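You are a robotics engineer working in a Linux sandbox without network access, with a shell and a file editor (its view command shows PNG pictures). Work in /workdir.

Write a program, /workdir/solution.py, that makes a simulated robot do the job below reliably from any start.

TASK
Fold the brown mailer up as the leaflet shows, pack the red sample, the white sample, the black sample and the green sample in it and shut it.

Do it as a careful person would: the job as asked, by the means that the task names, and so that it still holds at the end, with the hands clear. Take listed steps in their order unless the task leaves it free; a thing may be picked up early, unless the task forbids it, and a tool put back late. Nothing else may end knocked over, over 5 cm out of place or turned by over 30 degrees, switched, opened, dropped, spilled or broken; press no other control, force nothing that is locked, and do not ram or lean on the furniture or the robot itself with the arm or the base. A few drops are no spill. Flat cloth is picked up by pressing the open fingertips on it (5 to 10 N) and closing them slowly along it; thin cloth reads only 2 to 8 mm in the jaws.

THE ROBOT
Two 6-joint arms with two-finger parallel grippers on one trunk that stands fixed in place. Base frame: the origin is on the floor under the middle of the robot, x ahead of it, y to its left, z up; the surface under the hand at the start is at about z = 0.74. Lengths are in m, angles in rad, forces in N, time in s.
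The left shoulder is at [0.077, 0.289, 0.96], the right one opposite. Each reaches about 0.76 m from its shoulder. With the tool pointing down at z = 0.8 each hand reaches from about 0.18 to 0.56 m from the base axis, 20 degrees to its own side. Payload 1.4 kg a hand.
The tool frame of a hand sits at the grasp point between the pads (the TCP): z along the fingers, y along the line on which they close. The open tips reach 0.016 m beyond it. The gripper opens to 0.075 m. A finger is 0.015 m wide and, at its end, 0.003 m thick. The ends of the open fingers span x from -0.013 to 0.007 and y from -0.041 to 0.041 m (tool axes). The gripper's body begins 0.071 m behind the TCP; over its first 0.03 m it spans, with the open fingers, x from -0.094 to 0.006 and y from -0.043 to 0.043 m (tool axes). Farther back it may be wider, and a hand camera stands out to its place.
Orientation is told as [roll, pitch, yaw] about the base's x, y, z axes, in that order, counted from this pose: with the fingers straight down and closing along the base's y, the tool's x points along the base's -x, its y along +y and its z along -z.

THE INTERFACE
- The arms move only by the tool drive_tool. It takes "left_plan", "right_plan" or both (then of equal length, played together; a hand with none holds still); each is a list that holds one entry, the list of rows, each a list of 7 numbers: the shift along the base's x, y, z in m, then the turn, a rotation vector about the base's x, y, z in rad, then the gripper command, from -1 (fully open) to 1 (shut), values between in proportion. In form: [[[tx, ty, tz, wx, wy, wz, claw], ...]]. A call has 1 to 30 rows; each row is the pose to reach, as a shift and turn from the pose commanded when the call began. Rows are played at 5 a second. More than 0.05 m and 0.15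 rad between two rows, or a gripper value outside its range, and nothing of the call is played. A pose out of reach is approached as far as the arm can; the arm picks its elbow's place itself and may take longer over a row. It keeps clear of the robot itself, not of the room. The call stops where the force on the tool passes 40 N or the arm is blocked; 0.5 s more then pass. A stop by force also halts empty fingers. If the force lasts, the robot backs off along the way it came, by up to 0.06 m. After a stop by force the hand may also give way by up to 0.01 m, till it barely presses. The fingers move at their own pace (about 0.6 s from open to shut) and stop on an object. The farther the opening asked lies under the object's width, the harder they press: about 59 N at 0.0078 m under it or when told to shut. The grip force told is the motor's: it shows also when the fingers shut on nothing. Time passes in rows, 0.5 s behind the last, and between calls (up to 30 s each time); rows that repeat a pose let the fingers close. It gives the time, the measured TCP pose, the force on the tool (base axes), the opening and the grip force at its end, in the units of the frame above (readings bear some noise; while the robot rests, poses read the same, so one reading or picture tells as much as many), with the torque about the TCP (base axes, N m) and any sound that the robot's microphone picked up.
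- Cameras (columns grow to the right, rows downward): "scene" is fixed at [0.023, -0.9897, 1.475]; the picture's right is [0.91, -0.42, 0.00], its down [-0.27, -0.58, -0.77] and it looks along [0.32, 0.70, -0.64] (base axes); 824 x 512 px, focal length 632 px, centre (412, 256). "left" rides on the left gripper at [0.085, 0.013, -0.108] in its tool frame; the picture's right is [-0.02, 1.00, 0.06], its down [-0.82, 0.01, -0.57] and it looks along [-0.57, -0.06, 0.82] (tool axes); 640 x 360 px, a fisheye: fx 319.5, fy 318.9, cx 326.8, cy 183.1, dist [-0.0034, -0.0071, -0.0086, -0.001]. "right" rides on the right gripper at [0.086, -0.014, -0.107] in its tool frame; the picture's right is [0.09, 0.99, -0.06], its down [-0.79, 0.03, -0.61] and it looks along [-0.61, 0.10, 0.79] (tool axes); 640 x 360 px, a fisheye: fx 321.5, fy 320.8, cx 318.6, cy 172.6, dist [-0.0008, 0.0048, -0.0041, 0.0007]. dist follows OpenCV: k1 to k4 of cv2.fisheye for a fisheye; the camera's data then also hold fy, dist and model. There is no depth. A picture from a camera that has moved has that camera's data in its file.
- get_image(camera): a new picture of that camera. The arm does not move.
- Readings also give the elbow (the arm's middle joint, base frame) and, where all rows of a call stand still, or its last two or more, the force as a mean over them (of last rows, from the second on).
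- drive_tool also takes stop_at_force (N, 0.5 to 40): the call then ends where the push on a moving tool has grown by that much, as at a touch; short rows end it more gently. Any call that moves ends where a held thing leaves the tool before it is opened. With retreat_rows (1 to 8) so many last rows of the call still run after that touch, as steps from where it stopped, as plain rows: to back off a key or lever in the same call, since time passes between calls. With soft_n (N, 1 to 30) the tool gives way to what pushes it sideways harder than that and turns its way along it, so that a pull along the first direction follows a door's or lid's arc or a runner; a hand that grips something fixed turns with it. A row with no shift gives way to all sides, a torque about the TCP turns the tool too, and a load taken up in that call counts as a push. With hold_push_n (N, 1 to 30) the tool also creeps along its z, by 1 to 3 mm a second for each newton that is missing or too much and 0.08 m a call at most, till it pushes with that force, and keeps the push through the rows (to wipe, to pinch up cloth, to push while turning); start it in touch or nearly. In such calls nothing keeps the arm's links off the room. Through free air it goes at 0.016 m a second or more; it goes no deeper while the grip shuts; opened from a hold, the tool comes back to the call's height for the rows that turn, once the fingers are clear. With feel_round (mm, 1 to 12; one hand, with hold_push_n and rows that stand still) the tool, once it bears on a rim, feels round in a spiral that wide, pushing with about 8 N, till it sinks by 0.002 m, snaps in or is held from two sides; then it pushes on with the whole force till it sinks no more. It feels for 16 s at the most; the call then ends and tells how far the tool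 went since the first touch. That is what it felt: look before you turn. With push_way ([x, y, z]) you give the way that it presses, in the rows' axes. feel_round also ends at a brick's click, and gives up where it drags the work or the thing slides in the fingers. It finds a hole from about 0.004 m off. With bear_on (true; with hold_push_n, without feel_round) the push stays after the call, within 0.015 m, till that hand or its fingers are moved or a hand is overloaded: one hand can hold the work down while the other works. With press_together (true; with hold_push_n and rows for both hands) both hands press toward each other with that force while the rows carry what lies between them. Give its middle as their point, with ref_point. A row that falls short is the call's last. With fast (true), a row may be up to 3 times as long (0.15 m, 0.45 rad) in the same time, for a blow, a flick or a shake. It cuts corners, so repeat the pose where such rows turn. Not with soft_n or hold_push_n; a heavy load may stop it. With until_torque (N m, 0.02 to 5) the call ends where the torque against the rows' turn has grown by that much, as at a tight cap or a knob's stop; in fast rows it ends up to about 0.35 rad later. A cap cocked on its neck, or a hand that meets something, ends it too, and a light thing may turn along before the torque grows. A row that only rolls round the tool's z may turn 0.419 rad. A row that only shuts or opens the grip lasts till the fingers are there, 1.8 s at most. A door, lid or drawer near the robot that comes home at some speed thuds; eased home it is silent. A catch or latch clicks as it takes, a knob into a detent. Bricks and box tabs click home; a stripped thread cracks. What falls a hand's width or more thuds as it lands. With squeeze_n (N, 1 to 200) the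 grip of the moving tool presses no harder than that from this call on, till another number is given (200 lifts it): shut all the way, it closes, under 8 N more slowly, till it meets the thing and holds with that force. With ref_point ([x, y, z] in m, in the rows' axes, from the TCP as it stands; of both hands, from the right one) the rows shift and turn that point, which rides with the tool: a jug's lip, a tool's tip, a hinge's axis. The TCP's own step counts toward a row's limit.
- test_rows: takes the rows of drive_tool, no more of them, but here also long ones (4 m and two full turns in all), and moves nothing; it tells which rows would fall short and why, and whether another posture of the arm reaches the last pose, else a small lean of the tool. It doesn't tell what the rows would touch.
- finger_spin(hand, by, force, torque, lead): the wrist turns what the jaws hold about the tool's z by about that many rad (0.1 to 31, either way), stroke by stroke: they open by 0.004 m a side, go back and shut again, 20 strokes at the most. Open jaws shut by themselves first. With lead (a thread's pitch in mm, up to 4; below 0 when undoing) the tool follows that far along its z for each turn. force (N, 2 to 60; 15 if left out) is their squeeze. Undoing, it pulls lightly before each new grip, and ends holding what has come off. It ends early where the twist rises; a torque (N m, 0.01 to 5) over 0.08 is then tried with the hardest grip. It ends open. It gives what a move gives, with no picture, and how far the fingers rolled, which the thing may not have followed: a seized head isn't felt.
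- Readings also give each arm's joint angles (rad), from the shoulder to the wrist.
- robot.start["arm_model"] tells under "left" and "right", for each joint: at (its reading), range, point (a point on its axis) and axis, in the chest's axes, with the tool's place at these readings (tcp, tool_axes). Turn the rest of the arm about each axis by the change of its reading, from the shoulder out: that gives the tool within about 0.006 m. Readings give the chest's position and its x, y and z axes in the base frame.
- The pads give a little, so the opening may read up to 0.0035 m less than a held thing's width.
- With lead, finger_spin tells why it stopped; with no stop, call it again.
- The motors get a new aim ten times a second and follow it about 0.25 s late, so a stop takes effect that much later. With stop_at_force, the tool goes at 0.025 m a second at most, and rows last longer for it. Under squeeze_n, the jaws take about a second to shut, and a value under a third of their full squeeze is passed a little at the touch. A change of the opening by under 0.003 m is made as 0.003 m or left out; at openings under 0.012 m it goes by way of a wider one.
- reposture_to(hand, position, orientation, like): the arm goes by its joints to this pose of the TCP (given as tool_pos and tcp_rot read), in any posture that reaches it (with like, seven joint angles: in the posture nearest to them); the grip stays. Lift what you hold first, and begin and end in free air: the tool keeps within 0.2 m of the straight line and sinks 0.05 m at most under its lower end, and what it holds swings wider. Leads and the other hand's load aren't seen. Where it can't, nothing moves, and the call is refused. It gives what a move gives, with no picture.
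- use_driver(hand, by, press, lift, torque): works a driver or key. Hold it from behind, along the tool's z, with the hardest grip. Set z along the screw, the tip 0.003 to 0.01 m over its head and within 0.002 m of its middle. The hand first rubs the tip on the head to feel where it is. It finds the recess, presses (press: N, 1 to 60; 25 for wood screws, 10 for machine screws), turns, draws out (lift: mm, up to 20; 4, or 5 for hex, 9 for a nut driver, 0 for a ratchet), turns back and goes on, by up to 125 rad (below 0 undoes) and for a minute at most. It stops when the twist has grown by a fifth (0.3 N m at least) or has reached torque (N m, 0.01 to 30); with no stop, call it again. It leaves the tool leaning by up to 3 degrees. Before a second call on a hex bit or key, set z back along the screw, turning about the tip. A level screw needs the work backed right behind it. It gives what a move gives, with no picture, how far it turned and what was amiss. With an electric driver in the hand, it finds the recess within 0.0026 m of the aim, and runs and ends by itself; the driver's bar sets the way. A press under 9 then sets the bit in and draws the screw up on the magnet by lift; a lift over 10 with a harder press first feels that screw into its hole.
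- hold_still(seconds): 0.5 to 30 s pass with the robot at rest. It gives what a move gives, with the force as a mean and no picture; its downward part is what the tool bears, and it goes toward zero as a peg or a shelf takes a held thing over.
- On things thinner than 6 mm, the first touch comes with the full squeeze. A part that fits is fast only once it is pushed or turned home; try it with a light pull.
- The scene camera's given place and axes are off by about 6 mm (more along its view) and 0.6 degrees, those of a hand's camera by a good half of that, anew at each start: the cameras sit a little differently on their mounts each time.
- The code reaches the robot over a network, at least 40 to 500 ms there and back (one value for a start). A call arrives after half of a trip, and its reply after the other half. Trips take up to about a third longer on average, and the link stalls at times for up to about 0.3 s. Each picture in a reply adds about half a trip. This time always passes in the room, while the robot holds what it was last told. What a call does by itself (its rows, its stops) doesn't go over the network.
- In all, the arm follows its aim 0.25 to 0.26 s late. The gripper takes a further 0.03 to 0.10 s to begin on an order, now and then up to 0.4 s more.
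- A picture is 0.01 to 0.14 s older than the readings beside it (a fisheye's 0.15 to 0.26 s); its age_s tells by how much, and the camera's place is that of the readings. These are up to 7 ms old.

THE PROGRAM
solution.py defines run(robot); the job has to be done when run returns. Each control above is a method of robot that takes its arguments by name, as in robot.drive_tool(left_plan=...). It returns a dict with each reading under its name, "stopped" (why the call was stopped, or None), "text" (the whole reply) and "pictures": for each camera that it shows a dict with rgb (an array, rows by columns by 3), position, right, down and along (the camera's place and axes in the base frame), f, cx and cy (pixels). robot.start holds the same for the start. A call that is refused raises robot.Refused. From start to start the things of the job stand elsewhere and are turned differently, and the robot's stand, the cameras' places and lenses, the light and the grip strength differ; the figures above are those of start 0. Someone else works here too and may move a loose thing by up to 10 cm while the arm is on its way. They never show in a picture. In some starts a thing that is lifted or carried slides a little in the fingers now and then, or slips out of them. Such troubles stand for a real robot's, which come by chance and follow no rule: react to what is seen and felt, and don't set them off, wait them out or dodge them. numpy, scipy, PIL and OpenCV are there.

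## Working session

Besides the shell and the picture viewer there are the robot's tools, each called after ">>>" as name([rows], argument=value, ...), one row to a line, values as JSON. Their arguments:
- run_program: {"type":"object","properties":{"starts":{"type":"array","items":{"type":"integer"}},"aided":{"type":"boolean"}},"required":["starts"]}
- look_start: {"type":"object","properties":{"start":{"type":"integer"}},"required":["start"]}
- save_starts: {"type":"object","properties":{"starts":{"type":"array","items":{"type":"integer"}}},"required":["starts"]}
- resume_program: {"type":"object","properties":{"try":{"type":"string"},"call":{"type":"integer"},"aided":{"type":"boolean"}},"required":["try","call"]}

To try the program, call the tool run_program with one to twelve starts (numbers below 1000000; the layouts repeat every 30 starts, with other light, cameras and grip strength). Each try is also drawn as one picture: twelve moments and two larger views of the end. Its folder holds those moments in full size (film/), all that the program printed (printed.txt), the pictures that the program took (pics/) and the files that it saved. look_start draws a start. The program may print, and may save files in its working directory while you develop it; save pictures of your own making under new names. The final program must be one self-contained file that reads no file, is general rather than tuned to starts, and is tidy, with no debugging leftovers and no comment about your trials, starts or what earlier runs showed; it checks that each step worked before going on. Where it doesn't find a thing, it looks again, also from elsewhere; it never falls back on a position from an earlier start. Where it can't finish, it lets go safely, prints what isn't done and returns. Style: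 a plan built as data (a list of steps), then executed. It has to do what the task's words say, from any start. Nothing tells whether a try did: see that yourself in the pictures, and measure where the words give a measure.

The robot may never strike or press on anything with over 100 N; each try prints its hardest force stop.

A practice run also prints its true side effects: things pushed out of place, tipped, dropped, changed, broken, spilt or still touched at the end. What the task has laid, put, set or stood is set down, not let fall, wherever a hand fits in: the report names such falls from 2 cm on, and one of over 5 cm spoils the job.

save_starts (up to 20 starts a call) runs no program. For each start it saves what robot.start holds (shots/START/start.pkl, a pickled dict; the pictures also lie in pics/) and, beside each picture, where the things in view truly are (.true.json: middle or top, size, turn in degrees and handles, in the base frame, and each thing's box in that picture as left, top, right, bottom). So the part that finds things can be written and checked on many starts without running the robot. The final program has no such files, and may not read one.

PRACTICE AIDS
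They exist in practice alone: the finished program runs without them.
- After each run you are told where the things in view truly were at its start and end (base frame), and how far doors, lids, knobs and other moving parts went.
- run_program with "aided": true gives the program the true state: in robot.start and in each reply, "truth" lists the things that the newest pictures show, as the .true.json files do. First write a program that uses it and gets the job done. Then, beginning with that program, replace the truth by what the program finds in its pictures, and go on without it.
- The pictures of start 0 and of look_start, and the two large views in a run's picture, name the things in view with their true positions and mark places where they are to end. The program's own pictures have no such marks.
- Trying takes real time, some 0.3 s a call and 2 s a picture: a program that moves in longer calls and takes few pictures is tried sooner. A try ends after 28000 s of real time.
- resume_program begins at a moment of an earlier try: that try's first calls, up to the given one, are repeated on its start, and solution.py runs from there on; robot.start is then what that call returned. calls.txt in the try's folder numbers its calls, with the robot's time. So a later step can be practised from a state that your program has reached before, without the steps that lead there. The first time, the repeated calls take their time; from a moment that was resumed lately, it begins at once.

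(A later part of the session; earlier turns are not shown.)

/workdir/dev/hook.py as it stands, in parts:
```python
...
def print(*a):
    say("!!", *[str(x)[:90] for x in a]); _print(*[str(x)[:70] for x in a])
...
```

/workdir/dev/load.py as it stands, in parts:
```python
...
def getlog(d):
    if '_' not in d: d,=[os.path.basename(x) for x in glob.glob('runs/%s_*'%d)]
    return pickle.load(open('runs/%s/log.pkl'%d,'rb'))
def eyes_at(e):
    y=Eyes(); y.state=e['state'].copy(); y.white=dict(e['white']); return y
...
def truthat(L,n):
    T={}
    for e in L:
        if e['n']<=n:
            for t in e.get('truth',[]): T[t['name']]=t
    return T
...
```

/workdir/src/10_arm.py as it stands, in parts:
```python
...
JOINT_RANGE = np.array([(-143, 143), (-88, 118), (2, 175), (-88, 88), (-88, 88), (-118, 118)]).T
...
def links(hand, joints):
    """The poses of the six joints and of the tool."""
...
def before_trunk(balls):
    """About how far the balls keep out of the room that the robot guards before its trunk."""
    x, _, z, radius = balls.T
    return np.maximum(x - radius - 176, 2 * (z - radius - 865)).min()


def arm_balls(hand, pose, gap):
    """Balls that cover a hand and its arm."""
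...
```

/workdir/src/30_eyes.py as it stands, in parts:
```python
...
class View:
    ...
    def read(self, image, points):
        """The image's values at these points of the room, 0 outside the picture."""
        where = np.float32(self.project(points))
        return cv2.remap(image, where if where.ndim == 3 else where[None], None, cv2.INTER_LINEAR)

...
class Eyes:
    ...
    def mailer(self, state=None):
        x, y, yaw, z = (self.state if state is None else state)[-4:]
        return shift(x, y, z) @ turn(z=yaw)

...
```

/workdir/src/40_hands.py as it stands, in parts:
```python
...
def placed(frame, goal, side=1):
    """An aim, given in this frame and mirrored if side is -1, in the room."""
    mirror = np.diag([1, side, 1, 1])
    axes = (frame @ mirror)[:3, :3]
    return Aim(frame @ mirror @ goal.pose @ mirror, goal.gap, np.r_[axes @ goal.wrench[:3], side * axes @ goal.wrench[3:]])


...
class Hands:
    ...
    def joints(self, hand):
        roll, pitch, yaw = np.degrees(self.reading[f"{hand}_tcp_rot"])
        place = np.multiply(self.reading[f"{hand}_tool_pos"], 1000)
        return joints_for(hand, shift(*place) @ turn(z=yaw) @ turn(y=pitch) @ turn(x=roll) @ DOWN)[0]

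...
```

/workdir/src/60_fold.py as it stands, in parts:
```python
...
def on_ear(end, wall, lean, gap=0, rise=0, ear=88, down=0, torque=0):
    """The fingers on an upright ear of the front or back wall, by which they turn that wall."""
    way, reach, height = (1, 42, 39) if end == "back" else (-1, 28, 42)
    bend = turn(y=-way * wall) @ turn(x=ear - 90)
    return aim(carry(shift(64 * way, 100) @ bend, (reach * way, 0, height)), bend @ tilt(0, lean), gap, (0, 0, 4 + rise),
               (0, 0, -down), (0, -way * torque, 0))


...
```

View /workdir/tmp/a.png

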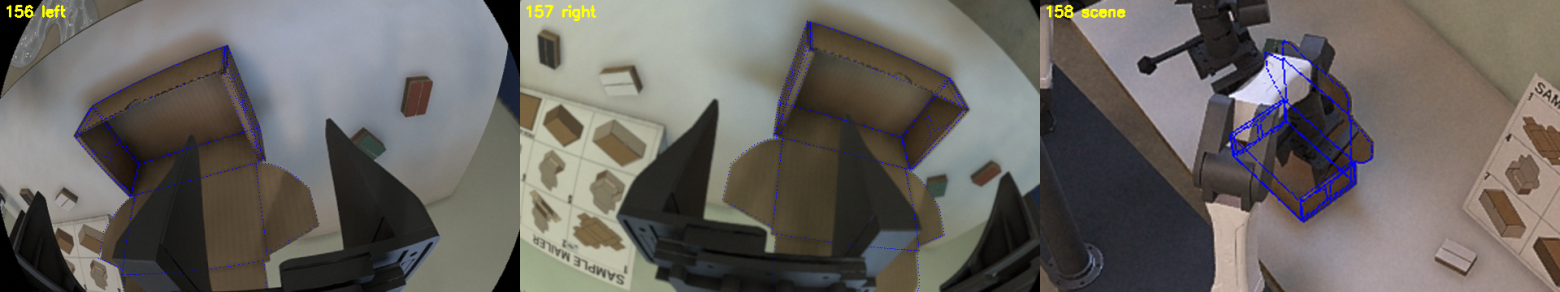

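```bash
cd /workdir && dev/tr 070_start15 110 128 | cut -c1-100; cat src/57_slide.py; cat > tmp/w2.py <<'E'
exec(open('/workdir/dev/load.py').read())
print(JOINT_RANGE)
for d in sorted(glob.glob('runs/064_*')+glob.glob('runs/070_*')):
    L=getlog(d[5:]); E=[e for e in L if e.get('where')=='lift_wall']
    if len(E)>5:
        e=E[5]; print(d[5:],e['n'],e['state'][-4:-1],np.degrees(e['right_joint angles']),truthat(L,e['n'])['brown mailer front wall']['now'],e['right_ft_force'])
E
python tmp/w2.py
```

```text
110 visit L 1,34,62 g0  |
111 visit L -72,125,169 g75  |
112 crease_wa L -17,12,-1 g0 F-2,1,18 R -89,-121,110 g30  |
113 lift_wall R -91,-100,29 g2  | rfe88
114 lift_wall R -67,-109,39 g2  | rfe72 F40
115 crease_wa R -80,-102,66 g30  | rfe86 F19
116 lift_wall R -58,-101,35 g2  |
117 lift_wall R -35,-109,20 g2  | rfe72 F65
118 crease_wa R -68,-102,67 g30  | rfe88 F33
119 lift_wall R -30,-102,37 g2  |
120 lift_wall R -15,-112,5 g2  | rfe74 F76
121 lift_wall  |
122 crease_wa R -57,-103,64 g30  | rfe88 F40
123 lift_wall L -16,11,0 g0 F-2,1,15 R 105,-99,29 g2  | rbe87
124 lift_wall L -16,11,0 g0 F-2,1,19 R 61,-107,43 g2  | rbe76 B50
125 crease_wa R 77,-103,64 g30  | rbe87 B20
126 lift_wall L -16,11,0 g0 F-1,0,16 R 89,-100,41 g2  |
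127 lift_wall L -16,11,0 g0 F-1,0,18 R 41,-108,38 g2 F0,-1,4  | rbe76 B72
128 crease_wa R 66,-103,71 g30  | rbe87 B32
# ---------------------------------------------------------------- sliding the blank to where both hands reach it

BEST_SPOT = np.array([390, 0, 0])
RIM = np.vstack([edge[0][::3] for edge in EDGES.values()])
WRISTS = grid((-20, 25, 70, 115), (-335, -290, -245, 245, 290, 335), [0])
FINGERS = np.vstack([grid(range(-135, 330, 15), range(-180, 181, 15), [0]), grid(range(-45, 20, 15), range(-315, 316, 15), [0]),
                     grid(range(-30, 50, 15), range(-255, 256, 15), [0])])
FRONT_EARS, EAR_ROOM = grid([-90], (-166, 166), [0]), 282
HUB = 70


def glide(start, end, shares):
    """Spots of the blank on its way between two spots, as it turns about its hub."""
    start, end = (in_room(spot, HUB, 0, 0) for spot in (start, end))
    return np.array([in_room(start + (end - start) * share, -HUB, 0, 0) for share in shares])


def spots_along(route):
    return np.vstack([glide(a, b, np.linspace(0, 1, 2 + int(norm((b - a) * (1, 1, 4)) / 15))) for a, b in zip(route, route[1:])])


def plan_route(job):
    """Choose where to fold the blank, the way to slide it there, and a berth for the box."""
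    table, start = job.table, job.eyes.spot

    def pinch(spots, points, wanted):
        return np.maximum(wanted - table.room(lay_out(spots, points)), 0).max(1)

    spots = BEST_SPOT + grid(np.arange(-24, 25, 4), np.arange(-72, 73, 6), np.arange(-6, 7, 2))
    overhang = np.maximum(18 - table.inset(lay_out(spots, FRONT_EARS)).min(1), 0)
    awkward = (((spots - BEST_SPOT) / (5, 12, 1.5)) ** 2).sum(1) + pinch(spots, WRISTS, 30)
    cramped = np.maximum(EAR_ROOM + 6 - lay_out(spots, FRONT_EARS)[..., 0].min(1), 0)
    job.berth = BEST_SPOT + np.clip(spots[awkward.argmin()] - BEST_SPOT, (-10, -24, -2), (2, 24, 2))
    crowded = 2 * pinch(spots, RIM, 22) + 10 * (table.room(lay_out(spots, RIM)) < 5).sum(1)
    end = spots[np.argmin(awkward + overhang + 30 * cramped + crowded)]
    routes = [[start, end]]
    for x, y in grid(np.arange(360, 500, 20), np.arange(-80, 161, 20)):
        routes.append([start, *(in_room((x, y, yaw), -HUB, 0, 0) for yaw in (start[2], end[2])), end])

    def cost(route):
        way = spots_along(route)
        return len(way) + 5 * len(route) + 3 * pinch(way, RIM, 30).max() + max(120 - lay_out(way, RIM)[..., 0].min(), 0)

    job.route = min(routes, key=cost)


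def make_room(job):
    """Move aside each sample that the blank or the folding hands would meet."""
    take_stock(job)
    plan_route(job)
    swept = cKDTree(np.vstack([*lay_out(spots_along(job.route), np.vstack([RIM, card_points({}, 20)]))])[:, :2])
    worked = cKDTree(lay_out(job.route[-1], FINGERS)[0, :, :2])

    def leeway(points):
        return np.minimum(swept.query(points[:, :2])[0] - 25, worked.query(points[:, :2])[0] - 20)

    for colour in sorted(job.samples, key=lambda name: -abs(job.samples[name][1])):
        spot = job.samples[colour]
        if leeway(sample_points(spot)[0]).min() < 0:
            side = SIDE[job.nearer_hand(spot)]
            places = grid(np.arange(250, 580, 15), side * np.arange(150, 520, 15))
            others = cKDTree([place[:2] for name, place in job.samples.items() if name != colour])
            room = np.min([leeway(places) - 35, job.table.inset(places) - 42, job.table.room(places) - 60,
                           others.query(places)[0] - 85], 0)
            costs = norm(places - spot[:2], axis=1) / 2 + norm(places - (400, side * 300), axis=1) - 3 * np.minimum(room, 25)
            best = places[room > 0][costs[room > 0].argsort()[:60:3]]
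            move_sample(job, colour, [np.r_[place, spot[2] + yaw] for place in best for yaw in (0, 40, -40, 80, -80)])


def drag(job, start, end):
    """Press both fingertips on the card and take it from one spot to the other."""
    flat = card_points(job.folds, 12)
    flat = flat[flat[:, 2] < 1]
    tree = cKDTree(flat)
    flat = flat[tree.query_ball_point(flat, 46, return_length=True) >= 43]
    tracks = lay_out(glide(start, end, np.linspace(0, 1, 7)), flat + (0, 0, job.eyes.table + CARD))
    downs, pulls, ups = {}, {}, {}
    for hand, side in SIDE.items():
        costs = norm((tracks[..., :2] - (380, side * 115)) * (1, 1.5), axis=-1) + 5 * np.maximum(50 - job.table.inset(tracks), 0)
        track = tracks[:, costs.max(0).argmin()]
        lean = tilt(side * 22, 8)
        downs[hand] = [aim(track[0] + (0, 0, z), lean, force=(0, 0, -push)) for z, push in ((60, 0), (8, 0), (2, 0), (0, 8))]
        pulls[hand] = [aim(b, lean, force=5 * (b - a) / (norm(b - a) + 0.1) - (0, 0, 8)) for a, b in zip(track, track[1:])]
        ups[hand] = [aim(track[-1] + (0, 0, z), lean) for z in (0, 10, 70)]
    job.hands.move(downs)
    job.hands.move(pulls, 60, 0.2)
    job.hands.move(ups)


def slide_blank(job):
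    while len(job.route) > 1:
        goal = job.route[1]
        for drags in range(12):
            start = job.eyes.spot
            off = in_room(goal, HUB, 0, 0) - in_room(start, HUB, 0, 0)
            leeway = 3 if len(job.route) > 2 else max(1, drags / 4)
            cramped = len(job.route) == 2 and lay_out(start, FRONT_EARS)[..., 0].min() < EAR_ROOM
            if all(abs(off) < leeway * np.array([6, 9, 3])) and not cramped:
                break
            end = glide(start, goal, [min(1, 130 / norm(off * (1, 1, 3.5)))])[0]
            drag(job, start, end)
            job.eyes.state[Eyes.SPOT] = end
            job.visit(SURVEY[1], np.eye(4))
            job.locate(job.look())
        else:
            raise Trouble("the blank does not follow the fingers")
        del job.route[0]


def calibrate(job):
    """Learn the arms' errors anew, in attitudes like those of the folding."""
    views = []
    for goal in CLOSE_UPS + [LOOKOUT]:
        job.visit(goal)
        views += job.look(SIDE)
    need(job.eyes.fit(views, job.folds, learn=True) > 0.6, "the blank is not where it was")


[[-143  -88    2  -88  -88 -118]
 [ 143  118  175   88   88  118]]
064_start0 111 [386.   -0.6   0.8] [19.2 61.9  0.  70.  71.1 71.9 30.1] 85.2 [-1.9, -1.6, 2.0]
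064_start1 187 [391.3  75.2   2.4] [28.5 75.8  0.  41.8 86.6 71.7 41.2] 89.0 [2.0, 1.7, 3.5]
064_start10 124 [392.2  -8.    0.7] [17.9 67.   0.  60.4 81.6 74.  35. ] 89.4 [-0.9, 0.0, 3.5]
064_start11 133 [397.7   0.5  -3.5] [19.1 58.1  0.  76.5 64.8 70.4 36.8] 86.0 [-1.5, 0.1, 1.8]
064_start12 157 [388.2  30.8   1.2] [22.8 67.   0.  58.7 79.5 71.  34.9] 87.7 [-2.2, -0.1, 3.4]
064_start2 140 [368.9  61.8   0.8] [28.5 63.7  0.  66.6 69.2 73.5 42.6] 76.9 [-0.7, -2.2, 1.4]
064_start4 133 [373.6  67.7   2.8] [28.3 68.9  0.  58.4 73.2 71.2 36.4] 81.0 [-0.4, -1.2, 1.0]
064_start6 131 [387.6  -5.5  -2.1] [19.  61.3  0.  72.7 69.1 72.8 32.6] 84.3 [-0.5, -0.7, 2.2]
064_start9 194 [389.8  34.2   0.1] [24.9 60.8  0.  72.9 62.1 72.1 39.4] 83.2 [-0.9, -1.7, 0.9]
070_start15 120 [377.2  -4.1  -0.4] [19.9 52.7  0.  85.8 54.5 72.4 36. ] 75.5 [0.2, 0.2, -0.5]
070_start16 135 [399.2  75.5   7. ] [28.1 77.6  0.  34.5 91.6 72.8 34.4] 90.9 [-1.0, 0.5, 0.4]
070_start19 170 [385.2  -0.3  -0.3] [18.4 57.2  0.  78.2 63.7 68.9 34.1] 85.5 [-1.3, -0.8, 0.6]
070_start2 131 [379.3  65.9   2.2] [28.1 68.6  0.  56.6 76.4 72.3 40.9] 84.9 [-0.5, -0.8, 1.0]
070_start20 120 [392.3  -4.6   0. ] [19.4 60.2  0.  76.  62.3 71.9 31.1] 85.1 [-0.8, -1.0, 2.2]
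070_start24 131 [377.9  56.9   0.3] [28.  66.3  0.  62.5 71.  73.3 37.9] 81.6 [-2.1, -1.2, 0.4]
070_start25 159 [376.4  29.8   0.8] [23.4 61.6  0.  71.9 66.4 70.9 36.5] 82.0 [-1.4, 0.5, 0.0]
070_start4 148 [380.2  67.3   2.3] [27.9 70.1  0.  55.7 75.8 70.6 36.8] 84.6 [-0.4, -0.4, 2.0]
```

```bash
cd /workdir && cat > tmp/w3.py <<'E'
exec(open('/workdir/dev/load.py').read())
for d in sorted(glob.glob('runs/064_*')+glob.glob('runs/070_*')):
    L=getlog(d[5:]); E=[e for e in L if e.get('where')=='lift_wall']
    if len(E)>5:
        y=eyes_at(E[0]); o='%s %s'%(d[5:],y.spot); start=0
        def pose(wall,lean,ear=88): return placed(y.mailer(),on_ear('front',wall,lean,ear=ear),-1).pose
        def spare(p):
            q,s=y.joints('right',p); return min(s,*(JOINT_RANGE[1]-q),*(q-JOINT_RANGE[0]))
        for lean,top in ((10,40),(38,68),(60,89)):
            while before_trunk(arm_balls('right',links('right',y.joints('right',pose(start,lean))[0])[-1],30))<-2: lean-=1
            while spare(pose(top,lean,72))<3: top-=1
            start=0.64*(top-12); o+=' | %d %d %d'%(lean,top,start)
        print(o)
E
python tmp/w3.py
```

```text
064_start0 [386.   -0.6   0.8] | 8 40 17 | 30 68 35 | 56 89 49
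064_start1 [391.3  75.2   2.4] | 9 40 17 | 35 68 35 | 60 88 48
064_start10 [392.2  -8.    0.7] | 10 40 17 | 37 68 35 | 60 89 49
064_start11 [397.7   0.5  -3.5] | 10 40 17 | 31 68 35 | 56 89 49
064_start12 [388.2  30.8   1.2] | 9 40 17 | 33 68 35 | 60 89 49
064_start2 [368.9  61.8   0.8] | 8 40 17 | 29 68 35 | 48 86 47
064_start4 [373.6  67.7   2.8] | 3 40 17 | 25 64 33 | 47 83 45
064_start6 [387.6  -5.5  -2.1] | 7 40 17 | 28 68 35 | 54 89 49
064_start9 [389.8  34.2   0.1] | 5 40 17 | 27 68 35 | 51 89 49
070_start15 [377.2  -4.1  -0.4] | 10 40 17 | 34 68 35 | 53 89 49
070_start16 [399.2  75.5   7. ] | 10 40 17 | 38 65 33 | 60 83 45
070_start19 [385.2  -0.3  -0.3] | 10 40 17 | 34 68 35 | 53 89 49
070_start2 [379.3  65.9   2.2] | 8 40 17 | 30 68 35 | 53 87 48
070_start20 [392.3  -4.6   0. ] | 2 40 17 | 27 68 35 | 55 89 49
070_start24 [377.9  56.9   0.3] | 4 40 17 | 26 67 35 | 49 86 47
070_start25 [376.4  29.8   0.8] | 7 40 17 | 29 68 35 | 49 89 49
070_start4 [380.2  67.3   2.3] | 3 40 17 | 27 65 33 | 51 85 46
```

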